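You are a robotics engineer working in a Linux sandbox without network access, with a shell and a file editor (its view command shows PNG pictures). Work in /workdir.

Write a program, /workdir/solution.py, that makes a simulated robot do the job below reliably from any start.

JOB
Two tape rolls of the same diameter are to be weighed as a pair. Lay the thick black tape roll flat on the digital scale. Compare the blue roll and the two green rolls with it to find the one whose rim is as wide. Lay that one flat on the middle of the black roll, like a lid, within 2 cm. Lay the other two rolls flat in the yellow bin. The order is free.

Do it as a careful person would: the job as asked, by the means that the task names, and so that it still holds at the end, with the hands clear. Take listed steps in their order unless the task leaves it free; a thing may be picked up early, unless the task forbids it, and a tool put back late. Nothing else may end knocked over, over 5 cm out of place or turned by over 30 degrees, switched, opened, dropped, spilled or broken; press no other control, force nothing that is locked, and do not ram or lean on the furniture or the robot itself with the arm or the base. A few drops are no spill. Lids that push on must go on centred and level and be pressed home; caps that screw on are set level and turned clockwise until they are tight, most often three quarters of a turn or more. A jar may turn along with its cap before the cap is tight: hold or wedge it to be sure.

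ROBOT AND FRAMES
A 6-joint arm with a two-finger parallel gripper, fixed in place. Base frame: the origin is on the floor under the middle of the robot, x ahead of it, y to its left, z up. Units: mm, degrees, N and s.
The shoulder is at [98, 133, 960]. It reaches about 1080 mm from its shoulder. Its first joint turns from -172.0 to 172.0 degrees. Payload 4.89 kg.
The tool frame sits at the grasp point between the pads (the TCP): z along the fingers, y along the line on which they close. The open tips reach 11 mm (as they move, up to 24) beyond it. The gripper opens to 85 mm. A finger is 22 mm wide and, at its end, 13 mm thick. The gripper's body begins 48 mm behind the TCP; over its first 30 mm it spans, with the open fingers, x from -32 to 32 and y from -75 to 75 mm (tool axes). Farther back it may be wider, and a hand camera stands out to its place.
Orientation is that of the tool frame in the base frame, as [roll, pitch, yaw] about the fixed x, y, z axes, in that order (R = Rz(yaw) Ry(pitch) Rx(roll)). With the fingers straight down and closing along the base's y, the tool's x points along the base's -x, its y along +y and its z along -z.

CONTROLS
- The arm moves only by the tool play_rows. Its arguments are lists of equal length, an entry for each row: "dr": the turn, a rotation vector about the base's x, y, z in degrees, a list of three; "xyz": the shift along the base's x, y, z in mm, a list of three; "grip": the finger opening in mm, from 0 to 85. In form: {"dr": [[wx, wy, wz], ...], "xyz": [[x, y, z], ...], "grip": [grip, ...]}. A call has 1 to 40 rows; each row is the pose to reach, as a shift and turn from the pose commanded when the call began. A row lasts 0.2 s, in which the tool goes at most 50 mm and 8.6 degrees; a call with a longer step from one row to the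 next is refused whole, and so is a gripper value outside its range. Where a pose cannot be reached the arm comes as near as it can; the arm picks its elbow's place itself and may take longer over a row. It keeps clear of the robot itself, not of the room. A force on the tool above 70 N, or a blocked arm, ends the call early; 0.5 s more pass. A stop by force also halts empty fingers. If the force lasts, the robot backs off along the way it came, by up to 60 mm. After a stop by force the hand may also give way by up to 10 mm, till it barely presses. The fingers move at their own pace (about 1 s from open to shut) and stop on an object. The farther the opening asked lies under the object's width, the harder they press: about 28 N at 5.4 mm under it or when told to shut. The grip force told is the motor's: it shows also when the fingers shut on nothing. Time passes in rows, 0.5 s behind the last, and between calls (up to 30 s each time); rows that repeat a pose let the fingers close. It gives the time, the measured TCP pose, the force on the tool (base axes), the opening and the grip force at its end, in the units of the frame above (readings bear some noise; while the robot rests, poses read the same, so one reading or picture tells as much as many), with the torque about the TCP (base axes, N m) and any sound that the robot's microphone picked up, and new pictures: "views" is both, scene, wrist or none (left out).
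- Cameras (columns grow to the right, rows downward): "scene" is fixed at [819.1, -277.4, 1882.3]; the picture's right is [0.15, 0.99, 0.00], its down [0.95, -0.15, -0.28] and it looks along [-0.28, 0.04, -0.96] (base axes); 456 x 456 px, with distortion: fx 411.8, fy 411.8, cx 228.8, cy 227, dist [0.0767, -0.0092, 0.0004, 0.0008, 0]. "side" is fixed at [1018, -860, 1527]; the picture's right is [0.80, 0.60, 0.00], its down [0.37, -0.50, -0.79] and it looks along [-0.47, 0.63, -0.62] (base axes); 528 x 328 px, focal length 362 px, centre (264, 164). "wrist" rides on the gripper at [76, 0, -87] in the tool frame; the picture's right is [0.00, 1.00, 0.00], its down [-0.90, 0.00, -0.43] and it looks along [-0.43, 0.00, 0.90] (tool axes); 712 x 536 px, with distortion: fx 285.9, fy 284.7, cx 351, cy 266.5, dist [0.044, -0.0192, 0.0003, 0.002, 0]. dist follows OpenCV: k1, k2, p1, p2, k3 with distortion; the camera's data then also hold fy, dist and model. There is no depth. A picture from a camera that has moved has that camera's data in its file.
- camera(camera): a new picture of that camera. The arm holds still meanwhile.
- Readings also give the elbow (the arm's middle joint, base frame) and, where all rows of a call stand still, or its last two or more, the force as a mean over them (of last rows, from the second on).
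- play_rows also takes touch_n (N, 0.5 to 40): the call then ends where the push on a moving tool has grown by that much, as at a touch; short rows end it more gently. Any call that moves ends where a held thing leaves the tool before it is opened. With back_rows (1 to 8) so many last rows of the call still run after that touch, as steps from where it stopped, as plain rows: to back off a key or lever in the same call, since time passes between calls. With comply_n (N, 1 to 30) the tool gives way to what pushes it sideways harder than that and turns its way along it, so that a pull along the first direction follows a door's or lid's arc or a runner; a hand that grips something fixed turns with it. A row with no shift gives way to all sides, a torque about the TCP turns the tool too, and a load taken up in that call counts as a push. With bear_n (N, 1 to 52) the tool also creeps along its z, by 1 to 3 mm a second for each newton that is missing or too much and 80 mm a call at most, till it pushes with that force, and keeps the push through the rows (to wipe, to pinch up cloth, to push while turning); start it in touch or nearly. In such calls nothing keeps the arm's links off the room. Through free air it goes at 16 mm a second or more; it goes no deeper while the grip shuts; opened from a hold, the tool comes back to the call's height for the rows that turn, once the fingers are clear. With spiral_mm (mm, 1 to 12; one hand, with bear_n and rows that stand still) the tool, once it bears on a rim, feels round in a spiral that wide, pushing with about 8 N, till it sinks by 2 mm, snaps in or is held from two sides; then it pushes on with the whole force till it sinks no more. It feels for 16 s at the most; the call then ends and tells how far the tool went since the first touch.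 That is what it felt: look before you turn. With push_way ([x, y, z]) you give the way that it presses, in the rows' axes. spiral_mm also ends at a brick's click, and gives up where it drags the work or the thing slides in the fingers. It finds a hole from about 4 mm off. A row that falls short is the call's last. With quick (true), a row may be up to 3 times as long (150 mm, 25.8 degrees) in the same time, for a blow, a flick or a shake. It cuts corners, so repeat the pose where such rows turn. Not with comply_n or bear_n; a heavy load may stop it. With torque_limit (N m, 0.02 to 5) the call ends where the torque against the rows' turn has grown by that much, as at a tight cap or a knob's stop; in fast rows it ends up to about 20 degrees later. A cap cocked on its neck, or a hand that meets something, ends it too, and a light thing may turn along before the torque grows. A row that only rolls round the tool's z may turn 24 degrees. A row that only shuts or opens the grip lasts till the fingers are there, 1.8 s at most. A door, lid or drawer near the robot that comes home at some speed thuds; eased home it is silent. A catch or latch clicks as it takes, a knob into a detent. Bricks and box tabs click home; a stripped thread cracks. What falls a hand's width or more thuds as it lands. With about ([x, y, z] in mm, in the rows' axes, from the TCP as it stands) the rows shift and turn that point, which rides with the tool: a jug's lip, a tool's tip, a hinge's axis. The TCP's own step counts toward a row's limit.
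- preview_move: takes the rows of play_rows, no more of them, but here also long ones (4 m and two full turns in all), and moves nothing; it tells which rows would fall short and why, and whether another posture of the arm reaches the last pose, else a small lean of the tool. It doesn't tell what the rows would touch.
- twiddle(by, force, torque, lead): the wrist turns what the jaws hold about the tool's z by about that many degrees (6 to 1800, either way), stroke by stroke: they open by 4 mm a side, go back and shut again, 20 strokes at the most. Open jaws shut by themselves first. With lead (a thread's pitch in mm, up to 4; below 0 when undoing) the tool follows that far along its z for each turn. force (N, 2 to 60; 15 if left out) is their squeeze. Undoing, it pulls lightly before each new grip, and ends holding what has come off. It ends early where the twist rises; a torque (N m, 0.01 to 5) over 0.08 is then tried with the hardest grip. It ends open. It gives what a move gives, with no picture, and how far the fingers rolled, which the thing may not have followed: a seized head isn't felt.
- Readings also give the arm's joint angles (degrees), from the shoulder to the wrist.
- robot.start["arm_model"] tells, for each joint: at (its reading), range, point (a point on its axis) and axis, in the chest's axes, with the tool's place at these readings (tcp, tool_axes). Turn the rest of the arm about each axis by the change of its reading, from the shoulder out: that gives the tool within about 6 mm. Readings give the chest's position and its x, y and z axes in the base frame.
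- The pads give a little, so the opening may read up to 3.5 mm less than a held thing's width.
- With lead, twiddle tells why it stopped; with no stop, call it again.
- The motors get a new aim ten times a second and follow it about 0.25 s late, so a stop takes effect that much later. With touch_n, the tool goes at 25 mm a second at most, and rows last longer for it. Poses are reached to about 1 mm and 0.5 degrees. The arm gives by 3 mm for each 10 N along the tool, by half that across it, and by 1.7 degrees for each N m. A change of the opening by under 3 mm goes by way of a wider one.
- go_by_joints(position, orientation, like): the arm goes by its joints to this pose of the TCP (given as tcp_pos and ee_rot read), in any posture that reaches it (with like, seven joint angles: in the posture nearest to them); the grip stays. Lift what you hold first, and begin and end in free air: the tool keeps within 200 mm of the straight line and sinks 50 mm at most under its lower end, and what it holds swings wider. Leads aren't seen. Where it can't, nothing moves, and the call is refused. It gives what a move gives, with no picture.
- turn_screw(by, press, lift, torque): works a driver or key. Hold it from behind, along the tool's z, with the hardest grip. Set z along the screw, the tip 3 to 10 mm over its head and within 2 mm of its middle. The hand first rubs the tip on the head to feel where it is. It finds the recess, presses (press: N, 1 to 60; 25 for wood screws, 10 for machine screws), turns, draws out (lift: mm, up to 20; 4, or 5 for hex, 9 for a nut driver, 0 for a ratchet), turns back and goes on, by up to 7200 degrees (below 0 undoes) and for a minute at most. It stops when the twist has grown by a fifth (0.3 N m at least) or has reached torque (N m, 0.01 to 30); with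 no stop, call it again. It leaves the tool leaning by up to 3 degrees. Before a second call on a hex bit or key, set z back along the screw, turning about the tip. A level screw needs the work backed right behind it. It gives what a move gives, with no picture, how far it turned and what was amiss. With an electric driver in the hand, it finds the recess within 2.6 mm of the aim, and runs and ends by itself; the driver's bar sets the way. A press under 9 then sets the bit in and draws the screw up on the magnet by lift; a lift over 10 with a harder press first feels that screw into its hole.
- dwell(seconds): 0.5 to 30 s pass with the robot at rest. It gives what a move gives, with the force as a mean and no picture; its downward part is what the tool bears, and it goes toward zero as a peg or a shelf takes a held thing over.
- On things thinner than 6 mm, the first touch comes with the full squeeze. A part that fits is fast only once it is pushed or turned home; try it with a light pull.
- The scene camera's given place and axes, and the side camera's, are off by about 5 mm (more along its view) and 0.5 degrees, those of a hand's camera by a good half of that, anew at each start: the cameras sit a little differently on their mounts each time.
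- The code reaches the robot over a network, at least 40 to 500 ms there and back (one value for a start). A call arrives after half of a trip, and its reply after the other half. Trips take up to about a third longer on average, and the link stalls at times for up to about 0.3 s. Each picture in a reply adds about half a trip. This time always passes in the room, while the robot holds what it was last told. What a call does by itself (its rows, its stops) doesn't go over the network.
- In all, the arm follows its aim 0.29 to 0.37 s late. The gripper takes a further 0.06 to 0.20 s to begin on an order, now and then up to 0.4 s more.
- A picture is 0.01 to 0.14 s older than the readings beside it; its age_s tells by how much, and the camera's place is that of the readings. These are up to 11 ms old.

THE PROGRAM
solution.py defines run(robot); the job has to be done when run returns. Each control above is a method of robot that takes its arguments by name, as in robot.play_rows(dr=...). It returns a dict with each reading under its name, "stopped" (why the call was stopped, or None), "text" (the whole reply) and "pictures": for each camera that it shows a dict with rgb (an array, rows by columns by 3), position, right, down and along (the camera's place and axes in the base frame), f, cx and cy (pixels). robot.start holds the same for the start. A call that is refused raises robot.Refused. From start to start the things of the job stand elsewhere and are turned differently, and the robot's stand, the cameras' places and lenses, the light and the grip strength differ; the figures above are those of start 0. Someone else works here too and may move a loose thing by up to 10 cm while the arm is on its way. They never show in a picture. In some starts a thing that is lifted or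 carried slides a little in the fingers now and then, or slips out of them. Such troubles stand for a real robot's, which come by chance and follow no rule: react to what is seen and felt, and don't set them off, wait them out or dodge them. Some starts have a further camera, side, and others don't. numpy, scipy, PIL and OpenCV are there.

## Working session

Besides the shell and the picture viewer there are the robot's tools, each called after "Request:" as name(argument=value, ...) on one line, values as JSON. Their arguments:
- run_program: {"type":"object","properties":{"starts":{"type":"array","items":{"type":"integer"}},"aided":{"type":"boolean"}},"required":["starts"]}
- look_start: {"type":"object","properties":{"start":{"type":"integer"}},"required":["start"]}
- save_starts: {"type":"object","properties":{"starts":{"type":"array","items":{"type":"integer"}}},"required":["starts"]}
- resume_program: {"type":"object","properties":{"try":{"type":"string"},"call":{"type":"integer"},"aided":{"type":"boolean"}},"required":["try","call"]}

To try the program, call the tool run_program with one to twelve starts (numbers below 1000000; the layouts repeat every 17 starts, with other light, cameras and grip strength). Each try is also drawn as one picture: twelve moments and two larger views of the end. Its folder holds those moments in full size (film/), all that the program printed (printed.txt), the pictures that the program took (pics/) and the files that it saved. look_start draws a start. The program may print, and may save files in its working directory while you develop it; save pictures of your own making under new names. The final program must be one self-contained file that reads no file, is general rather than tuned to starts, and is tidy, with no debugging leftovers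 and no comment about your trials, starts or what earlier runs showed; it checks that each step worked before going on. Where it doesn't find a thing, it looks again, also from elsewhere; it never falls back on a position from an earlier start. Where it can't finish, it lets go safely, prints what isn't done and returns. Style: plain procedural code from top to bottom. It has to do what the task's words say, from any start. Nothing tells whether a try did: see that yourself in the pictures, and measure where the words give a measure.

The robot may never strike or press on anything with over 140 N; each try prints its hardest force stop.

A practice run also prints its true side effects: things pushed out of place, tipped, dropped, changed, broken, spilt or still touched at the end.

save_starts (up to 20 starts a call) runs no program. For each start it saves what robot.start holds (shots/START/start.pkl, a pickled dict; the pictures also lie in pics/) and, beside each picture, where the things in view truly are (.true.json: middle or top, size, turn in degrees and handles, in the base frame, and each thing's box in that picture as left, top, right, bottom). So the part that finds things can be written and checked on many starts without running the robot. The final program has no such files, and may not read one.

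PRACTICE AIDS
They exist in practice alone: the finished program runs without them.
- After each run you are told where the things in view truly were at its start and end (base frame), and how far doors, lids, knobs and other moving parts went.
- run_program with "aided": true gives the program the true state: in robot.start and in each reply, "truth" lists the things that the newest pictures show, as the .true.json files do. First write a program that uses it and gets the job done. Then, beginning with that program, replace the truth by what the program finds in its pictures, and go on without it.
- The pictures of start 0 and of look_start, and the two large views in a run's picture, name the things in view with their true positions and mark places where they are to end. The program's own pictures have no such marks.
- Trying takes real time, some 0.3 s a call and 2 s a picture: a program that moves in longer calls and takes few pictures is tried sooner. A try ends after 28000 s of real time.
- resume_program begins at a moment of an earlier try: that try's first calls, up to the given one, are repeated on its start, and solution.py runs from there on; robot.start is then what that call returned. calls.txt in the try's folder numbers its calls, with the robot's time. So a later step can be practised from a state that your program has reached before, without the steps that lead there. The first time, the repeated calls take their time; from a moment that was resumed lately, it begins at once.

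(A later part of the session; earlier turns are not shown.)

Request:
run_program(starts=[572,573,557,551,558,525,522,595,591,545,563,530])

```text
start 572: the program ran to its end; ended at 408 s after 139 calls; force stops 0; side effects: none; picture: runs/027_start572/film.png
truly, at the start (base frame, mm): duct tape middle [509.0, -226.0, 874.0], turned 142.0 degrees; digital scale pan top [416.0, -444.0, 868.0], turned -135.0 degrees; masking tape middle [810.0, 11.0, 862.0], turned 1.0 degrees; insulating tape middle [869.0, -481.0, 859.0], turned -37.0 degrees; done bin top [542.0, -599.0, 854.0], turned 136.0 degrees; insulating tape middle [797.0, -275.0, 859.0], turned -142.0 degrees
truly, at the end (base frame, mm): duct tape middle [415.0, -443.0, 892.0], turned 107.0 degrees; digital scale pan top [416.0, -444.0, 868.0], turned -135.0 degrees; masking tape middle [415.0, -442.0, 928.0], turned -10.0 degrees; insulating tape middle [505.0, -598.0, 863.0], turned 129.0 degrees; done bin top [542.0, -599.0, 854.0], turned 136.0 degrees; insulating tape middle [579.0, -599.0, 863.0], turned -66.0 degrees
truly, parts that move: digital scale tare button slides from 0 (shut) to 2 (open) mm: -0 at the start, -0 to -0 on the way, -0 at the end; PRINT key slides from 0 (shut) to 3 (open) mm: -0 at the start, -0 to -0 on the way, -0 at the end; printer lid turns from 0 (shut) to 88 (open) degrees: -0 at the start, -0 to -0 on the way, -0 at the end; printer's switch turns from 0 (shut) to 90 (open) degrees: 0 at the start, 0 to 0 on the way, 0 at the end; heater's switch turns from 0 (shut) to 90 (open) degrees: 0 at the start, 0 to 0 on the way, 0 at the end
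Rims: black 115 mm, blue 111 mm, green 62 mm, green 61 mm
Setback: the black roll does not show where it was.
Done.

start 573: the program ran to its end; ended at 347 s after 140 calls; force stops 0; side effects: none; picture: runs/027_start573/film.png
truly, at the start (base frame, mm): duct tape middle [515.0, -177.0, 874.0], turned 47.0 degrees; digital scale pan top [381.0, -409.0, 868.0], turned -135.0 degrees; masking tape middle [787.0, -30.0, 862.0], turned -45.0 degrees; insulating tape middle [582.0, -288.0, 859.0], turned -77.0 degrees; done bin top [543.0, -652.0, 854.0], turned 51.0 degrees; insulating tape middle [698.0, -164.0, 859.0], turned -180.0 degrees; pre-inked stamp middle [721.0, -325.0, 889.0], turned -135.0 degrees; earth lead middle [906.0, -107.0, 853.0]
truly, at the end (base frame, mm): duct tape middle [380.0, -409.0, 892.0], turned 47.0 degrees; digital scale pan top [381.0, -409.0, 868.0], turned -135.0 degrees; masking tape middle [378.0, -410.0, 928.0], turned -44.0 degrees; insulating tape middle [578.0, -647.0, 863.0], turned 144.0 degrees; done bin top [543.0, -652.0, 854.0], turned 51.0 degrees; insulating tape middle [504.0, -656.0, 863.0], turned 1.0 degrees
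truly, parts that move: digital scale tare button slides from 0 (shut) to 2 (open) mm: -0 at the start, -0 to -0 on the way, -0 at the end; PRINT key slides from 0 (shut) to 3 (open) mm: -0 at the start, -0 to -0 on the way, -0 at the end; printer's switch turns from 0 (shut) to 90 (open) degrees: 0 at the start, 0 to 0 on the way, 0 at the end; printer lid turns from 0 (shut) to 88 (open) degrees: -0 at the start, -0 to -0 on the way, -0 at the end
Rims: black 114 mm, blue 111 mm, green 61 mm, green 61 mm
Setback: the black roll does not show where it was.
Done.

start 557: the program ran to its end; ended at 346 s after 122 calls; force stops 0; side effects: none; picture: runs/027_start557/film.png
truly, at the start (base frame, mm): duct tape middle [567.0, -194.0, 874.0], turned 69.0 degrees; digital scale pan top [451.0, -409.0, 868.0], turned -135.0 degrees; masking tape middle [764.0, -31.0, 862.0], turned -127.0 degrees; insulating tape middle [733.0, -211.0, 859.0], turned 142.0 degrees; done bin top [594.0, -623.0, 854.0], turned 40.0 degrees; insulating tape middle [868.0, -100.0, 859.0], turned 144.0 degrees
truly, at the end (base frame, mm): duct tape middle [453.0, -408.0, 892.0], turned 70.0 degrees; digital scale pan top [451.0, -409.0, 868.0], turned -135.0 degrees; masking tape middle [453.0, -409.0, 928.0], turned -128.0 degrees; insulating tape middle [631.0, -627.0, 863.0], turned -47.0 degrees; done bin top [594.0, -623.0, 854.0], turned 40.0 degrees; insulating tape middle [556.0, -622.0, 863.0], turned -16.0 degrees
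truly, parts that move: digital scale tare button slides from 0 (shut) to 2 (open) mm: -0 at the start, -0 to -0 on the way, -0 at the end; PRINT key slides from 0 (shut) to 3 (open) mm: -0 at the start, -0 to -0 on the way, -0 at the end; printer's switch turns from 0 (shut) to 90 (open) degrees: 0 at the start, 0 to 0 on the way, 0 at the end; printer lid turns from 0 (shut) to 88 (open) degrees: -0 at the start, -0 to -0 on the way, -0 at the end
Rims: black 114 mm, blue 111 mm, green 61 mm, green 61 mm
Done.

start 551: the program ran to its end; ended at 365 s after 122 calls; force stops 0; side effects: none; picture: runs/027_start551/film.png
truly, at the start (base frame, mm): duct tape middle [516.0, -205.0, 874.0], turned 43.0 degrees; digital scale pan top [381.0, -409.0, 868.0], turned -135.0 degrees; masking tape middle [667.0, -10.0, 862.0], turned 100.0 degrees; insulating tape middle [675.0, -198.0, 859.0], turned 77.0 degrees; done bin top [572.0, -599.0, 854.0], turned -142.0 degrees; insulating tape middle [866.0, -292.0, 859.0], turned 141.0 degrees
truly, at the end (base frame, mm): duct tape middle [382.0, -409.0, 892.0], turned 42.0 degrees; digital scale pan top [381.0, -409.0, 868.0], turned -135.0 degrees; masking tape middle [379.0, -410.0, 928.0], turned 98.0 degrees; insulating tape middle [534.0, -594.0, 863.0], turned -105.0 degrees; done bin top [572.0, -599.0, 854.0], turned -142.0 degrees; insulating tape middle [608.0, -600.0, 863.0], turned -117.0 degrees
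truly, parts that move: digital scale tare button slides from 0 (shut) to 2 (open) mm: -0 at the start, -0 to -0 on the way, -0 at the end; PRINT key slides from 0 (shut) to 3 (open) mm: -0 at the start, -0 to -0 on the way, -0 at the end; printer's switch turns from 0 (shut) to 90 (open) degrees: 0 at the start, 0 to 0 on the way, 0 at the end; printer lid turns from 0 (shut) to 88 (open) degrees: -0 at the start, -0 to -0 on the way, -0 at the end; heater's switch turns from 0 (shut) to 90 (open) degrees: 0 at the start, 0 to 0 on the way, 0 at the end
Rims: black 113 mm, blue 110 mm, green 61 mm, green 60 mm
Done.

start 558: the program ran to its end; ended at 333 s after 125 calls; force stops 0; side effects: none; picture: runs/027_start558/film.png
truly, at the start (base frame, mm): duct tape middle [499.0, -259.0, 874.0], turned -113.0 degrees; digital scale pan top [381.0, -409.0, 868.0], turned -135.0 degrees; masking tape middle [777.0, 26.0, 862.0], turned -37.0 degrees; insulating tape middle [601.0, -369.0, 859.0], turned 15.0 degrees; done bin top [538.0, -671.0, 854.0], turned 44.0 degrees; insulating tape middle [861.0, -263.0, 859.0], turned -89.0 degrees; digital scale tare button middle [268.0, -374.0, 869.0], slid to -0.0 (shut 0.0, open 2.0); digital scale middle [368.0, -396.0, 859.0], turned -135.0 degrees
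truly, at the end (base frame, mm): duct tape middle [381.0, -409.0, 892.0], turned -113.0 degrees; digital scale pan top [381.0, -409.0, 868.0], turned -135.0 degrees; masking tape middle [380.0, -410.0, 928.0], turned -37.0 degrees; insulating tape middle [538.0, -709.0, 863.0], turned 50.0 degrees; done bin top [538.0, -671.0, 854.0], turned 44.0 degrees; insulating tape middle [541.0, -635.0, 863.0], turned 44.0 degrees
truly, parts that move: digital scale tare button slides from 0 (shut) to 2 (open) mm: -0 at the start, -0 to -0 on the way, -0 at the end; printer lid turns from 0 (shut) to 88 (open) degrees: -0 at the start, -0 to -0 on the way, -0 at the end; heater's switch turns from 0 (shut) to 90 (open) degrees: 0 at the start, 0 to 0 on the way, 0 at the end; PRINT key slides from 0 (shut) to 3 (open) mm: -0 at the start, -0 to -0 on the way, -0 at the end; printer's switch turns from 0 (shut) to 90 (open) degrees: 0 at the start, 0 to 0 on the way, 0 at the end
Rims: black 113 mm, blue 111 mm, green 61 mm, green 61 mm
Done.

start 525: the program ran to its end; ended at 418 s after 144 calls; force stops 0; side effects: none; picture: runs/027_start525/film.png
truly, at the start (base frame, mm): duct tape middle [521.0, -327.0, 874.0], turned -2.0 degrees; digital scale pan top [345.0, -444.0, 868.0], turned -135.0 degrees; masking tape middle [659.0, -220.0, 862.0], turned -77.0 degrees; insulating tape middle [612.0, -484.0, 859.0], turned 146.0 degrees; done bin top [484.0, -594.0, 854.0], turned -47.0 degrees; insulating tape middle [759.0, -300.0, 859.0], turned 137.0 degrees; digital scale tare button middle [233.0, -409.0, 869.0], slid to -0.0 (shut 0.0, open 2.0); digital scale middle [333.0, -431.0, 859.0], turned -135.0 degrees; finished parts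 bin middle [484.0, -594.0, 905.0], turned -47.0 degrees
truly, at the end (base frame, mm): duct tape middle [346.0, -443.0, 892.0], turned -3.0 degrees; digital scale pan top [345.0, -444.0, 868.0], turned -135.0 degrees; masking tape middle [345.0, -444.0, 928.0], turned -109.0 degrees; insulating tape middle [482.0, -632.0, 863.0], turned -122.0 degrees; done bin top [484.0, -594.0, 854.0], turned -47.0 degrees; insulating tape middle [482.0, -559.0, 863.0], turned 18.0 degrees
truly, parts that move: digital scale tare button slides from 0 (shut) to 2 (open) mm: -0 at the start, -0 to -0 on the way, -0 at the end; printer lid turns from 0 (shut) to 88 (open) degrees: -0 at the start, -0 to -0 on the way, -0 at the end; PRINT key slides from 0 (shut) to 3 (open) mm: -0 at the start, -0 to -0 on the way, -0 at the end; printer's switch turns from 0 (shut) to 90 (open) degrees: 0 at the start, 0 to 0 on the way, 0 at the end
Rims: black 114 mm, blue 111 mm, green 62 mm, green 62 mm
Setback: the blue roll has slid in the fingers.
Done.

start 522: the program ran to its end; ended at 327 s after 133 calls; force stops 0; side effects: none; picture: runs/027_start522/film.png
truly, at the start (base frame, mm): duct tape middle [515.0, -177.0, 874.0], turned 47.0 degrees; digital scale pan top [381.0, -409.0, 868.0], turned -135.0 degrees; masking tape middle [787.0, -30.0, 862.0], turned -45.0 degrees; insulating tape middle [582.0, -288.0, 859.0], turned -77.0 degrees; done bin top [543.0, -652.0, 854.0], turned 51.0 degrees; insulating tape middle [698.0, -164.0, 859.0], turned -180.0 degrees; digital scale middle [368.0, -396.0, 859.0], turned -135.0 degrees; digital scale tare button middle [268.0, -374.0, 869.0], slid to -0.0 (shut 0.0, open 2.0); pre-inked stamp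 middle [721.0, -325.0, 889.0], turned -135.0 degrees
truly, at the end (base frame, mm): duct tape middle [381.0, -409.0, 892.0], turned 47.0 degrees; digital scale pan top [381.0, -409.0, 868.0], turned -135.0 degrees; masking tape middle [380.0, -409.0, 928.0], turned -45.0 degrees; insulating tape middle [547.0, -691.0, 863.0], turned -38.0 degrees; done bin top [543.0, -652.0, 854.0], turned 51.0 degrees; insulating tape middle [542.0, -616.0, 863.0], turned 21.0 degrees
truly, parts that move: digital scale tare button slides from 0 (shut) to 2 (open) mm: -0 at the start, -0 to -0 on the way, -0 at the end; PRINT key slides from 0 (shut) to 3 (open) mm: -0 at the start, -0 to -0 on the way, -0 at the end; printer's switch turns from 0 (shut) to 90 (open) degrees: 0 at the start, 0 to 0 on the way, 0 at the end; printer lid turns from 0 (shut) to 88 (open) degrees: -0 at the start, -0 to -0 on the way, -0 at the end
Rims: black 114 mm, blue 111 mm, green 61 mm, green 61 mm
Setback: the green roll does not show where it was.
Done.

start 595: the program ran to its end; ended at 350 s after 141 calls; force stops 0; side effects: none; picture: runs/027_start595/film.png
truly, at the start (base frame, mm): duct tape middle [508.0, -224.0, 874.0], turned 28.0 degrees; digital scale pan top [416.0, -373.0, 868.0], turned -135.0 degrees; masking tape middle [680.0, 24.0, 862.0], turned -33.0 degrees; insulating tape middle [805.0, -208.0, 859.0], turned -162.0 degrees; done bin top [591.0, -527.0, 854.0], turned 45.0 degrees; insulating tape middle [865.0, -427.0, 859.0], turned -127.0 degrees; pre-inked stamp middle [757.0, -290.0, 889.0], turned -135.0 degrees
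truly, at the end (base frame, mm): duct tape middle [417.0, -372.0, 892.0], turned 22.0 degrees; digital scale pan top [416.0, -373.0, 868.0], turned -135.0 degrees; masking tape middle [417.0, -373.0, 928.0], turned -20.0 degrees; insulating tape middle [629.0, -525.0, 863.0], turned -16.0 degrees; done bin top [591.0, -527.0, 854.0], turned 45.0 degrees; insulating tape middle [567.0, -487.0, 863.0], turned -108.0 degrees
truly, parts that move: printer lid turns from 0 (shut) to 88 (open) degrees: -0 at the start, -0 to -0 on the way, -0 at the end; digital scale tare button slides from 0 (shut) to 2 (open) mm: -0 at the start, -0 to -0 on the way, -0 at the end; PRINT key slides from 0 (shut) to 3 (open) mm: -0 at the start, -0 to -0 on the way, -0 at the end; printer's switch turns from 0 (shut) to 90 (open) degrees: 0 at the start, 0 to 0 on the way, 0 at the end
Rims: black 115 mm, blue 112 mm, green 62 mm, green 62 mm
Setback: the blue roll slipped out of the fingers.
Done.

start 591: the program ran to its end; ended at 474 s after 175 calls; force stops 0; side effects: none; picture: runs/027_start591/film.png
truly, at the start (base frame, mm): duct tape middle [567.0, -194.0, 874.0], turned 69.0 degrees; digital scale pan top [451.0, -409.0, 868.0], turned -135.0 degrees; masking tape middle [764.0, -31.0, 862.0], turned -127.0 degrees; insulating tape middle [733.0, -211.0, 859.0], turned 142.0 degrees; done bin top [594.0, -623.0, 854.0], turned 40.0 degrees; insulating tape middle [868.0, -100.0, 859.0], turned 144.0 degrees; digital scale middle [439.0, -396.0, 859.0], turned -135.0 degrees; digital scale tare button middle [339.0, -374.0, 869.0], slid to -0.0 (shut 0.0, open 2.0)
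truly, at the end (base frame, mm): duct tape middle [451.0, -408.0, 892.0], turned 65.0 degrees; digital scale pan top [451.0, -409.0, 868.0], turned -135.0 degrees; masking tape middle [451.0, -409.0, 928.0], turned -155.0 degrees; insulating tape middle [587.0, -659.0, 863.0], turned 136.0 degrees; done bin top [594.0, -623.0, 854.0], turned 40.0 degrees; insulating tape middle [597.0, -585.0, 863.0], turned -85.0 degrees
truly, parts that move: digital scale tare button slides from 0 (shut) to 2 (open) mm: -0 at the start, -0 to -0 on the way, -0 at the end; PRINT key slides from 0 (shut) to 3 (open) mm: -0 at the start, -0 to -0 on the way, -0 at the end; printer's switch turns from 0 (shut) to 90 (open) degrees: 0 at the start, 0 to 0 on the way, 0 at the end; printer lid turns from 0 (shut) to 88 (open) degrees: -0 at the start, -0 to -0 on the way, -0 at the end
Rims: black 114 mm, blue 111 mm, green 61 mm, green 61 mm
Setback: the black roll does not show where it was.
Setback: the blue roll slipped out of the fingers.
Setback: the blue roll slipped out of the fingers.
Done.

start 545: the program ran to its end; ended at 351 s after 139 calls; force stops 0; side effects: none; picture: runs/027_start545/film.png
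truly, at the start (base frame, mm): duct tape middle [625.0, -205.0, 874.0], turned -134.0 degrees; digital scale pan top [345.0, -444.0, 868.0], turned -135.0 degrees; masking tape middle [732.0, -50.0, 862.0], turned -55.0 degrees; insulating tape middle [743.0, -290.0, 859.0], turned 82.0 degrees; done bin top [482.0, -655.0, 854.0], turned -153.0 degrees; insulating tape middle [821.0, -528.0, 859.0], turned -101.0 degrees; digital scale tare button middle [233.0, -409.0, 869.0], slid to -0.0 (shut 0.0, open 2.0); digital scale middle [333.0, -431.0, 859.0], turned -135.0 degrees
truly, at the end (base frame, mm): duct tape middle [346.0, -444.0, 892.0], turned -135.0 degrees; digital scale pan top [345.0, -444.0, 868.0], turned -135.0 degrees; masking tape middle [345.0, -444.0, 928.0], turned -80.0 degrees; insulating tape middle [467.0, -690.0, 863.0], turned 104.0 degrees; done bin top [482.0, -655.0, 854.0], turned -153.0 degrees; insulating tape middle [498.0, -621.0, 863.0], turned 5.0 degrees
truly, parts that move: digital scale tare button slides from 0 (shut) to 2 (open) mm: -0 at the start, -0 to -0 on the way, -0 at the end; heater's switch turns from 0 (shut) to 90 (open) degrees: 0 at the start, 0 to 0 on the way, 0 at the end; printer lid turns from 0 (shut) to 88 (open) degrees: -0 at the start, -0 to -0 on the way, -0 at the end; PRINT key slides from 0 (shut) to 3 (open) mm: -0 at the start, -0 to -0 on the way, -0 at the end; printer's switch turns from 0 (shut) to 90 (open) degrees: 0 at the start, 0 to 0 on the way, 0 at the end
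Rims: black 113 mm, blue 111 mm, green 61 mm, green 61 mm
Setback: the blue roll does not show where it was.
Done.

start 563: the program ran to its end; ended at 302 s after 121 calls; force stops 0; side effects: none; picture: runs/027_start563/film.png
truly, at the start (base frame, mm): duct tape middle [481.0, -305.0, 874.0], turned 61.0 degrees; digital scale pan top [310.0, -409.0, 868.0], turned -135.0 degrees; masking tape middle [506.0, -74.0, 862.0], turned 153.0 degrees; insulating tape middle [587.0, -508.0, 859.0], turned 129.0 degrees; done bin top [467.0, -622.0, 854.0], turned 45.0 degrees; insulating tape middle [695.0, -170.0, 859.0], turned 33.0 degrees; pre-inked stamp middle [651.0, -325.0, 889.0], turned -135.0 degrees; date stamp middle [689.0, -421.0, 891.0], turned -135.0 degrees; digital scale middle [297.0, -396.0, 859.0], turned -135.0 degrees; marker plate middle [682.0, -499.0, 851.0], turned -49.0 degrees
truly, at the end (base frame, mm): duct tape middle [309.0, -409.0, 892.0], turned 60.0 degrees; digital scale pan top [310.0, -409.0, 868.0], turned -135.0 degrees; masking tape middle [308.0, -410.0, 928.0], turned 152.0 degrees; insulating tape middle [466.0, -661.0, 863.0], turned 145.0 degrees; done bin top [467.0, -622.0, 854.0], turned 45.0 degrees; insulating tape middle [466.0, -585.0, 863.0], turned -123.0 degrees
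truly, parts that move: digital scale tare button slides from 0 (shut) to 2 (open) mm: -0 at the start, -0 to -0 on the way, -0 at the end; printer lid turns from 0 (shut) to 88 (open) degrees: -0 at the start, -0 to -0 on the way, -0 at the end; PRINT key slides from 0 (shut) to 3 (open) mm: -0 at the start, -0 to -0 on the way, -0 at the end; printer's switch turns from 0 (shut) to 90 (open) degrees: 0 at the start, 0 to 0 on the way, 0 at the end; heater's switch turns from 0 (shut) to 90 (open) degrees: 0 at the start, 0 to 0 on the way, 0 at the end
Rims: black 114 mm, blue 111 mm, green 62 mm, green 62 mm
Done.

start 530: the program ran to its end; ended at 331 s after 122 calls; force stops 0; side effects: none; picture: runs/027_start530/film.png
truly, at the start (base frame, mm): duct tape middle [461.0, -294.0, 874.0], turned -167.0 degrees; digital scale pan top [381.0, -479.0, 868.0], turned -135.0 degrees; masking tape middle [745.0, -119.0, 862.0], turned -103.0 degrees; insulating tape middle [655.0, -560.0, 859.0], turned 175.0 degrees; done bin top [565.0, -688.0, 854.0], turned -131.0 degrees; insulating tape middle [745.0, -292.0, 859.0], turned 41.0 degrees; digital scale tare button middle [268.0, -445.0, 869.0], slid to -0.0 (shut 0.0, open 2.0); digital scale middle [368.0, -467.0, 859.0], turned -135.0 degrees
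truly, at the end (base frame, mm): duct tape middle [381.0, -478.0, 892.0], turned -166.0 degrees; digital scale pan top [381.0, -479.0, 868.0], turned -135.0 degrees; masking tape middle [381.0, -480.0, 928.0], turned -103.0 degrees; insulating tape middle [526.0, -692.0, 863.0], turned -141.0 degrees; done bin top [565.0, -689.0, 854.0], turned -131.0 degrees; insulating tape middle [600.0, -683.0, 863.0], turned -146.0 degrees
truly, parts that move: digital scale tare button slides from 0 (shut) to 2 (open) mm: -0 at the start, -0 to -0 on the way, -0 at the end; printer lid turns from 0 (shut) to 88 (open) degrees: -0 at the start, -0 to -0 on the way, -0 at the end; PRINT key slides from 0 (shut) to 3 (open) mm: -0 at the start, -0 to -0 on the way, -0 at the end; printer's switch turns from 0 (shut) to 90 (open) degrees: 0 at the start, 0 to 0 on the way, 0 at the end
Rims: black 115 mm, blue 111 mm, green 62 mm, green 62 mm
Done.
```

```bash
cd /workdir; cat mk.sh; ls; wc -l src/*; cat dev/sum.sh
```

```text
#!/bin/bash
cd /workdir
if [ "$1" = final ]; then cat src/[a-z]_*.py | grep -v '"DEBUG' > solution.py
elif [ "$1" = chaos ]; then (cat src/[a-z]_*.py; echo "CHAOS = $2"; cat dev/chaos.py dev/wrap.py) > solution.py
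else cat src/[a-z]_*.py dev/wrap.py > solution.py; fi
python3 -m py_compile solution.py
__pycache__
dev
mk.sh
pics
runs
shots
solution.py
src
start0
  109 src/a_head.py
  324 src/b_pics.py
  161 src/c_arm.py
  192 src/d_world.py
  204 src/e_plan.py
  218 src/f_job.py
 1208 total
#!/bin/bash
# usage: sum.sh runprefix [extra grep -v pattern]
for d in /workdir/runs/$1_start*; do echo "== ${d##*/}"; grep -v '^#' $d/log.txt | grep -v "DEBUG bin {\|DEBUG scale\|Rims\|at grip\|DEBUG width\|DEBUG mount${2:+\\|$2}" | sed 's/DEBUG //; s/np.float64//g; s/array//g; s/[][()]//g; s/  */ /g' | cut -c1-130 | tr '\n' '|' ; echo; done
```

```bash
cd /workdir; cat src/a_head.py src/b_pics.py
```

```text
"""Weighs two tape rolls of the same diameter as a pair and lays the other two in the bin.

All places are in the base frame, in mm and degrees. The hand's attitude is given by two angles:
yaw, the bearing of its camera side, and lean, by which that side is raised.
"""

import itertools
import warnings

import cv2
import numpy as np
from scipy.ndimage import binary_dilation, distance_transform_edt, map_coordinates, maximum_filter
from scipy.optimize import least_squares
from scipy.spatial.distance import cdist
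from scipy.spatial.transform import Rotation

COLOURS = ("black", "blue", "green", "green")
ROUGH_BENCH = 850.0                     # only a level to begin the search on; the bench is measured
CARRY_HEIGHT = 135.0                    # of the lowest point of hand and load, over the bench
HOVER = 55.0                            # over a roll, for the last look before gripping it
TOLERANCE = {"scale": 20.0, "black roll": 10.0}
ATTEMPTS = 12                           # for each roll
TOUCH = 5.0                             # N

BIN_RIM = np.array([79.0, 121.5])       # half width and half length, outside
BIN_INSIDE = np.array([71.0, 113.5])
BIN_HEIGHT = 110.0
BIN_FLOOR = 4.0
SCALE_TOP = np.array([83.7, 108.4])     # half width and half length
SCALE_HEIGHT = 18.0
SCALE_BUTTON = np.array([55.0, -87.0])  # from the scale's middle, in its own axes
SCALE_PAN = np.array([0.0, 18.0])

UP = np.array([0.0, 0.0, 1.0])
OPEN = 85.0
CARDBOARD = 3.2                         # thickness of a roll's core
CAMERA_PLACE = np.array([76.0, 0.0, -87.0])
CAMERA_AXES = np.array([[0.0, 1.0, 0.0], [-0.903, 0.0, -0.43], [-0.43, 0.0, 0.903]])
YAWS = np.arange(-100.0, 380, 5)
BIN_LEANS = {14: 0, 11: 0.3, 17: 0.6, 8: 1.5, 20: 2.5, 5: 7, 24: 7, 34: 15, -12: 15}     # leans and their costs
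STACK_LEANS = {0: 0, 8: 1, -8: 1, 16: 2, 24: 4, 32: 6}


class Setback(Exception):
    """A step did not work out and has to be begun again."""


# ---------------------------------------------------------------- geometry

def ramp(value, low, high):
    return np.clip((value - low) / (high - low), 0.0, 1.0)


def length(vectors):
    return np.linalg.norm(vectors, axis=-1)


def unit(degrees):
    angle = np.radians(degrees)
    return np.stack([np.cos(angle), np.sin(angle)], -1)


def bearing(vectors):
    return np.degrees(np.arctan2(vectors[..., 1], vectors[..., 0]))


def at_height(xy, z):
    xy = np.asarray(xy, float)
    return np.concatenate([xy, np.broadcast_to(z, xy.shape[:-1])[..., None]], -1)


def tilt(axis):
    return np.degrees(np.arctan2(length(axis[:2]), axis[2]))


def grid(middle, half, step):
    steps = np.arange(-int(half / step), int(half / step) + 1) * step
    return np.stack(np.meshgrid(middle[0] + steps, middle[1] + steps, indexing="ij"), -1)


def to_base(thing, local):
    return thing["xy"] + local @ unit(thing["yaw"] + np.array([0.0, 90.0]))


def to_local(thing, xy):
    return (xy - thing["xy"]) @ unit(thing["yaw"] + np.array([0.0, 90.0])).T


def on_level(eye, points, z):
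    """Where the rays from the eye through the points meet the level z."""
    return eye + (points - eye) * (z - eye[..., 2:]) / (points[..., 2:] - eye[..., 2:])


def fit_circle(points, tolerance):
    """The circle through most of the points: its middle, its radius and which points are on it."""
    mean = points.mean(0)
    design = np.c_[2 * (points - mean), np.ones(len(points))]
    square = length(points - mean) ** 2
    picks = np.random.default_rng(0).integers(len(points), size=(80, 3))
    fits = np.einsum("nij,nj->ni", np.linalg.pinv(design[picks]), square[picks])
    for _ in range(3):
        radii = np.sqrt(np.abs(fits[:, 2] + length(fits[:, :2]) ** 2))
        off = np.abs(length(points - mean - fits[:, None, :2]) - radii[:, None])
        best = np.argmin(np.minimum(off, tolerance).sum(1))
        middle, radius, on = fits[best, :2] + mean, radii[best], off[best] < tolerance
        fits = np.linalg.lstsq(design[on], square[on], rcond=None)[0][None]
    return middle, radius, on


# ---------------------------------------------------------------- pictures

def make_view(picture, mount=np.zeros(6)):
    """A white-balanced picture with its camera, corrected by the mount's shift and turn."""
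    rgb = picture["rgb"].astype(np.float32)
    some = rgb.reshape(-1, 3)[::7]
    some = some[some.min(1) >= 0.4 * np.percentile(some.min(1), 97)]
    low, high = np.percentile(some.min(1), [40, 88])
    white = np.median(some[(some.min(1) >= low) & (some.min(1) <= high)], axis=0)
    axes = np.array([picture["right"], picture["down"], picture["along"]], float)
    return {"picture": picture,
            "image": rgb / np.maximum(white, 1.0),
            "eye": picture["position"] + mount[:3] @ axes,
            "axes": Rotation.from_rotvec(mount[3:], degrees=True).as_matrix().T @ axes,
            "focal": np.array([picture["f"], picture.get("fy", picture["f"])]),
            "middle": np.array([picture["cx"], picture["cy"]]),
            "dist": picture.get("dist", np.zeros(5))}


def project(view, points):
    local = (points - view["eye"]) @ view["axes"].T
    depth = np.maximum(local[..., 2], 1.0)
    x, y = local[..., 0] / depth, local[..., 1] / depth
    k1, k2, p1, p2, k3 = view["dist"]
    rr = np.minimum(x * x + y * y, 2.6)
    gain = 1 + rr * (k1 + rr * (k2 + rr * k3))
    bent = np.stack([x * gain + 2 * p1 * x * y + p2 * (rr + 2 * x * x),
                     y * gain + 2 * p2 * x * y + p1 * (rr + 2 * y * y)], -1)
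    return bent * view["focal"] + view["middle"]


def sample(view, points, image=None):
    """What the picture shows at a table of points; NaN where they are outside it."""
    pixels = np.clip(project(view, points), -99, 9999).astype(np.float32)
    return cv2.remap(view["image"] if image is None else image, pixels, None, cv2.INTER_LINEAR,
                     borderMode=cv2.BORDER_CONSTANT, borderValue=(np.nan,) * 4)


def coolness(rgb):
    return (rgb[..., 1:].max(-1) - rgb[..., 0]) / (rgb.max(-1) + 0.03)


def warmth(rgb):
    return (rgb[..., 0] - rgb[..., 2]) / (rgb.max(-1) + 0.01)


def yellowness(rgb):
    return np.maximum(rgb[..., :2].min(-1) - rgb[..., 2], 0)


def tape_mask(rgb):
    dark = ramp(rgb.max(-1), 0.68, 0.54) * ramp(warmth(rgb), 0.3, 0.18)
    return np.nan_to_num(np.maximum(dark, ramp(coolness(rgb), 0.06, 0.16))).astype(np.float32)


def steepest(profiles, steps, either_way=False):
    """Place and slope of the steepest rise in each row of profiles."""
    slope = cv2.GaussianBlur(np.gradient(profiles, axis=1), (7, 1), 0)
    slope = np.nan_to_num(np.abs(slope) if either_way else slope, nan=-1)
    peak = np.clip(slope.argmax(1), 1, len(steps) - 2)
    before, top, after = (slope[np.arange(len(slope)), peak + k] for k in (-1, 0, 1))
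    shift = np.clip(0.5 * (before - after) / np.minimum(before - 2 * top + after, -1e-9), -1, 1)
    step = steps[1] - steps[0]
    return steps[peak] + shift * step, np.where((top >= before) & (top >= after), top, 0) / step


# ---------------------------------------------------------------- finding the rolls

def along_spokes(view, middle, spokes, radii, z):
    return sample(view, at_height(middle + spokes[:, None] * radii[:, None], z))


def rough_core_edge(view, middle, spokes, core, z):
    """On each spoke, the radius from which the tape's colour holds."""
    steps = core * np.linspace(0.6, 1.7, 56)
    rgb = along_spokes(view, middle, spokes, steps, z)
    tape = np.nanmedian(rgb[:, 26:34].reshape(-1, 3), axis=0)
    shade = np.clip(rgb @ tape / (tape @ tape), 0.65, 1.35 if tape.mean() < 0.45 else 1.0)[..., None]
    unlike = np.abs(rgb - shade * tape).max(-1) + 0.7 * np.maximum(warmth(rgb) - max(warmth(tape), -0.45), 0)
    unlike = ramp(np.nan_to_num(unlike, nan=0.16), 0.08, 0.24)
    fall = np.stack([unlike[:, i - 3:i].mean(1) - unlike[:, i:i + 12].mean(1) for i in range(3, 42)], 1)
    return steps[3 + fall.argmax(1)], fall.max(1) > 0.4


def measure_ring(view, middle, core, z):
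    """Fits the circle between a roll's tape and its cardboard core, as it shows on the level z."""
    spokes = unit(np.arange(0, 360, 5.0))
    pixel = length(at_height(middle, z) - view["eye"]) / view["focal"][0]
    for rough in (True, True, False, False):
        if rough:
            radii, good = rough_core_edge(view, middle, spokes, core, z)
            radii = radii - 0.5 * pixel
        else:
            steps = core + np.linspace(-1, 1, 21) * (1.6 + 0.7 * pixel)
            radii, slope = steepest(-along_spokes(view, middle, spokes, steps, z)[..., 0], steps)
            good = slope * max(pixel, 0.8) > 0.03
        if good.sum() < 30:
            return None
        tolerance = (1.2 if rough else 0.5) + 0.3 * pixel
        edge = middle + spokes[good] * radii[good, None]
        middle, core, on = fit_circle(edge, tolerance)
        if on.sum() < 30 or not 14 < core < 110:
            return None

    spokes = spokes[good][on]
    steps = core + np.array([-CARDBOARD / 2, 0.14 * core, 0.24 * core])
    shades = np.nanmedian(along_spokes(view, middle, spokes, steps, z), axis=0)
    card, tape = shades[0], shades[1:].mean(0)
    if not (tape_mask(tape) > 0.5 and card[0] > tape[0] + 0.08 and warmth(card) > warmth(tape) + 0.04):
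        return None
    colour = "black" if coolness(tape) < 0.14 else "blue" if tape[2] > tape[1] else "green"

    rim = np.nan
    far_side = spokes[spokes @ (middle - view["eye"][:2]) > 0]
    if len(far_side) > 8:
        steps = core * np.linspace(1.15, 2.1, 80)
        unlike = np.abs(along_spokes(view, middle, far_side, steps, z) - tape).max(-1)
        rim = np.median(steepest(np.minimum(unlike, 0.5), steps)[0])
    return {"colour": colour, "point": at_height(middle, z), "core": core, "rim": rim,
            "edge": at_height(edge[on], z), "cover": len(spokes) / 72, "view": view}


def ring_evidence(mask, core):
    """For each cell, how well a ring of tape round a hole of this radius, in cells, fits there."""
    radius = length(grid((0, 0), 1.4 * core, 1.0)) / core
    tape, hole = (radius > 1.05) & (radius < 1.33), (radius > 0.68) & (radius < 0.95)
    return cv2.filter2D(mask, -1, tape / tape.sum() - hole / hole.sum())


def find_rings(view, middle, half, z):
    """The top faces of all flat-lying rolls in a square, as they show on the level z."""
    step, cores = 2.0, 15 * 1.09 ** np.arange(19)
    cells = grid(middle, half, step)
    mask = tape_mask(sample(view, at_height(cells, z)))
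    scores = np.array([ring_evidence(mask, core / step) for core in cores])
    peaks = np.argwhere((scores > 0.36) & (scores == maximum_filter(scores, (5, 15, 15))))
    peaks = sorted(peaks, key=lambda peak: -scores[tuple(peak)])[:40]
    rings = []
    for ring in sorted(filter(None, (measure_ring(view, cells[i, j], cores[k], z) for k, i, j in peaks)),
                       key=lambda ring: -ring["cover"]):
        if all(length(ring["point"] - other["point"]) > ring["core"] for other in rings):
            rings.append(ring)
    return rings


def ring_place(ring, core):
    """Where the top face is, if the core truly has this radius."""
    eye = ring["view"]["eye"]
    return eye + (ring["point"] - eye) * core / ring["core"]


def triangulate(rings, core):
    """The middle and the upward axis of the top face that these rings show."""
    eyes = np.concatenate([np.broadcast_to(ring["view"]["eye"], ring["edge"].shape) for ring in rings])
    rays = np.concatenate([ring["edge"] for ring in rings]) - eyes

    def misfit(x):
        axis = np.r_[x[3:], 1.0]
        hits = eyes + rays * ((x[:3] - eyes) @ axis / (rays @ axis))[:, None]
        return np.r_[length(hits - x[:3]) - core, 2 * x[3:]]

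    x = least_squares(misfit, np.r_[ring_place(rings[0], core), 0, 0], loss="soft_l1", f_scale=0.4).x
    return x[:3], np.r_[x[3:], 1.0] / length(np.r_[x[3:], 1.0])


def foot_level(view, roll):
    """The level at which the roll's side ends on the bench, where the view shows that side."""
    toward = view["eye"][:2] - roll["top"][:2]
    if length(toward) < roll["rim"] + 100:
        return np.nan
    depths = np.linspace(8, 70, 63)
    side = at_height(roll["top"][:2] + roll["rim"] * unit(bearing(toward) + np.linspace(-30, 30, 13)), roll["top"][2])
    rgb = sample(view, side[:, None] - depths[:, None] * UP)
    depth, slope = steepest(np.minimum(rgb[..., 0], 0.8), depths)
    return roll["top"][2] - np.median(depth[slope > 0.02]) if (slope > 0.02).sum() > 6 else np.nan


def group(rings, belong_together):
    groups = []
    for ring in rings:
        home = next((g for g in groups if g[-1]["colour"] == ring["colour"] and belong_together(g[-1], ring)), None)
        if home is None:
            groups.append([ring])
        else:
            home.append(ring)
    return groups


def adjust(groups):
    """Solves for the hand camera's mount error together with each roll's top and core radius."""
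    owner = np.concatenate([[k] * len(rings) for k, rings in enumerate(groups)])
    rings = sum(groups, [])
    eyes, axes = (np.array([ring["view"][key] for ring in rings]) for key in ("eye", "axes"))
    points, cores, cover = (np.array([ring[key] for ring in rings]) for key in ("point", "core", "cover"))
    rays = np.einsum("nij,nj->ni", axes, points - eyes)

    def misfit(x):
        turned = rays @ Rotation.from_rotvec(x[3:6], degrees=True).as_matrix().T
        eye, ray = eyes + x[:3] @ axes, np.einsum("ni,nij->nj", turned, axes)
        tops = x[6:].reshape(-1, 4)[owner]
        scale = (tops[:, 2] - eye[:, 2]) / ray[:, 2]
        off = np.c_[(eye + ray * scale[:, None] - tops[:, :3])[:, :2], cores * scale - tops[:, 3]]
        return np.r_[x[:3] / 6, x[3:6] / 0.6, (off * cover[:, None] ** 2).ravel() / 0.4]

    guess = np.concatenate([np.zeros(6)] + [np.r_[g[-1]["point"], g[-1]["core"]] for g in groups])
    fit = least_squares(misfit, least_squares(misfit, guess, loss="soft_l1").x, loss="cauchy", f_scale=2)
    return fit.x[:6], fit.x[6:].reshape(-1, 4)


# ---------------------------------------------------------------- finding the bin and the scale

def bin_evidence(rgb, step):
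    """For each cell, how well the rim of an unturned bin fits around it."""
    yellow = np.nan_to_num(yellowness(rgb))
    sides = []
    for axis, sign in itertools.product((0, 1), (-1, 1)):
        fall = ramp(-sign * np.gradient(yellow, axis=axis), 0.02, 0.1)
        sides.append(side_mean(fall, BIN_RIM, axis, sign, step))
    inside = cv2.blur(ramp(yellow, 0.1, 0.25), tuple(int(2 * half / step) for half in BIN_INSIDE[::-1]))
    return np.mean(sides, axis=0) * np.minimum(inside / 0.7, 1)


def scale_evidence(rgb, step):
    """For each cell, how well an unturned scale fits: outline, dark button and a bare pan."""
    grey = np.log(rgb.mean(-1) + 0.1)
    slopes = np.nan_to_num(np.abs(np.gradient(grey)))
    sides = [side_mean(ramp(slopes[axis] - slopes[1 - axis], 0.003, 0.025), SCALE_TOP, axis, sign, step)
             for axis, sign in itertools.product((0, 1), (-1, 1))]
    clutter = np.nan_to_num(ramp(slopes.max(0), 0.03, 0.06) + ramp(np.ptp(rgb, axis=-1), 0.18, 0.3), nan=0.3)
    clutter = cv2.blur((clutter + np.nan_to_num(ramp(grey, -1.0, -1.4))).astype(np.float32), (int(130 / step),) * 2)
    grey = np.nan_to_num(grey)
    spot = cv2.blur(grey, (int(14 / step),) * 2)
    around = cv2.blur(grey, (int(34 / step),) * 2)
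    button = cv2.dilate(ramp(around - spot, 0.05, 0.2), np.ones((3, 3)))
    return (0.7 * np.mean(sides, axis=0) + 0.3 * shifted(button, SCALE_BUTTON / step)
            - 1.5 * shifted(clutter, SCALE_PAN / step))


def shifted(image, offset):
    return np.roll(image, -np.round(offset).astype(int), axis=(0, 1))


def side_mean(image, half, axis, sign, step):
    """For each cell, the mean of the image along one side of a rectangle around it."""
    along = int(2 * (half[1 - axis] - 15) / step)
    mean = cv2.blur(cv2.dilate(image, np.ones((2, 2))), (along, 1) if axis == 0 else (1, along))
    return shifted(mean, np.eye(2)[axis] * sign * half[axis] / step)


def search_outline(view, middle, half, z, evidence, left_out=()):
    """The place and turn in a square at which the evidence for a thing with its top at z is best."""
    step = 3.0
    cells = grid(middle, half, step)
    rgb = sample(view, at_height(cells, z))
    for place in left_out:
        rgb[length(cells - place) < 130] = np.nan
    centre = len(cells) // 2
    best = {"score": -np.inf}
    for yaw in range(0, 360, 4):
        turn = cv2.getRotationMatrix2D((centre, centre), -yaw, 1.0)
        score = evidence(cv2.warpAffine(rgb, turn, rgb.shape[:2], borderValue=(np.nan,) * 4), step)
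        if score.max() > best["score"]:
            cell = np.array(np.unravel_index(score.argmax(), score.shape))
            xy = to_base({"xy": np.asarray(middle), "yaw": yaw}, (cell - centre) * step)
            best = {"xy": xy, "yaw": float(yaw), "top": z, "score": score.max()}
    return best


def fit_edges(views, thing, name):
    """Fits place, turn and size of the bin's mouth or the scale's top to the edges; None where too little shows."""
    half = BIN_INSIDE if name == "bin" else SCALE_TOP
    normals = np.repeat([[-1.0, 0.0], [1.0, 0.0], [0.0, -1.0], [0.0, 1.0]], 20, axis=0)
    along = np.abs(normals[:, ::-1]) * (half - 22) * np.tile(np.linspace(-1, 1, 20), 4)[:, None]
    places = normals * half + along
    for reach in (16.0, 8.0, 6.0):
        steps = np.linspace(-reach, reach, 33)
        lines = at_height(to_base(thing, places[:, None] + normals[:, None] * steps[:, None]), thing["top"])
        points, index = [], []
        for view in views:
            rgb = sample(view, lines)
            good = np.nan_to_num(rgb.max(-1))[:, [0, -1]].min(1) > 0.22
            if name == "bin":
                off, slope = steepest(rgb[..., 1] * ramp(yellowness(rgb), 0.1, 0.3), steps)
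                good &= (slope > 0.015) & (yellowness(rgb[:, 0]) > 0.2)
            else:
                off, slope = steepest(np.log(rgb.mean(-1) + 0.1), steps, either_way=True)
                good &= slope > 0.008
            points.extend(to_base(thing, places + normals * off[:, None])[good])
            index.extend(np.flatnonzero(good))
        if len(index) < 16:
            return None
        start = np.r_[thing["xy"], thing["yaw"], 0.0]

        def misfit(x):
            local = to_local({"xy": x[:2], "yaw": x[2]}, np.array(points))
            off = ((local - places[index] * (1 + x[3] / 100)) * normals[index]).sum(1)
            return np.r_[off, (x - start) * [0.03, 0.03, 0.03, 0.5]]

        x = least_squares(misfit, start, bounds=(start - [50, 50, 20, 3.5], start + [50, 50, 20, 3.5]),
                          loss="cauchy", f_scale=reach / 5).x
        thing = {"xy": x[:2], "yaw": x[2], "top": thing["top"]}
    on = np.abs(misfit(x)[:-4]) < (1.8 if name == "bin" else 2.2)
    counts = np.bincount(np.array(index)[on] // 40, minlength=2)
    if on.mean() < 0.55 or counts.min() < 12:
        return None
    return dict(thing, support=on.sum() / len(places) / len(views))


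def fit_outline(views, thing, name):
    """The best of several fits begun around the given place, since one may catch on a stronger edge nearby."""
    starts = to_base(thing, grid((0, 0), 12, 12).reshape(-1, 2))
    fits = [fit_edges(views, dict(thing, xy=xy), name) for xy in starts]
    return max(filter(None, fits), key=lambda fit: fit["support"], default=None)


def face_button(views, scale):
    """Turns the scale's outline round if its dark button shows at the other end."""
    rings = np.multiply.outer([6.0, 15.0], unit(np.arange(0, 360, 20.0)))
    shades = np.array([[sample(view, at_height(to_base(scale, end * SCALE_BUTTON + rings), scale["top"]))
                        for view in views] for end in (1, -1)])
    on, around = np.nanmean(shades, axis=(1, 3, 4)).T
    return dict(scale, yaw=scale["yaw"] + 180 * np.argmin(on / around))
```

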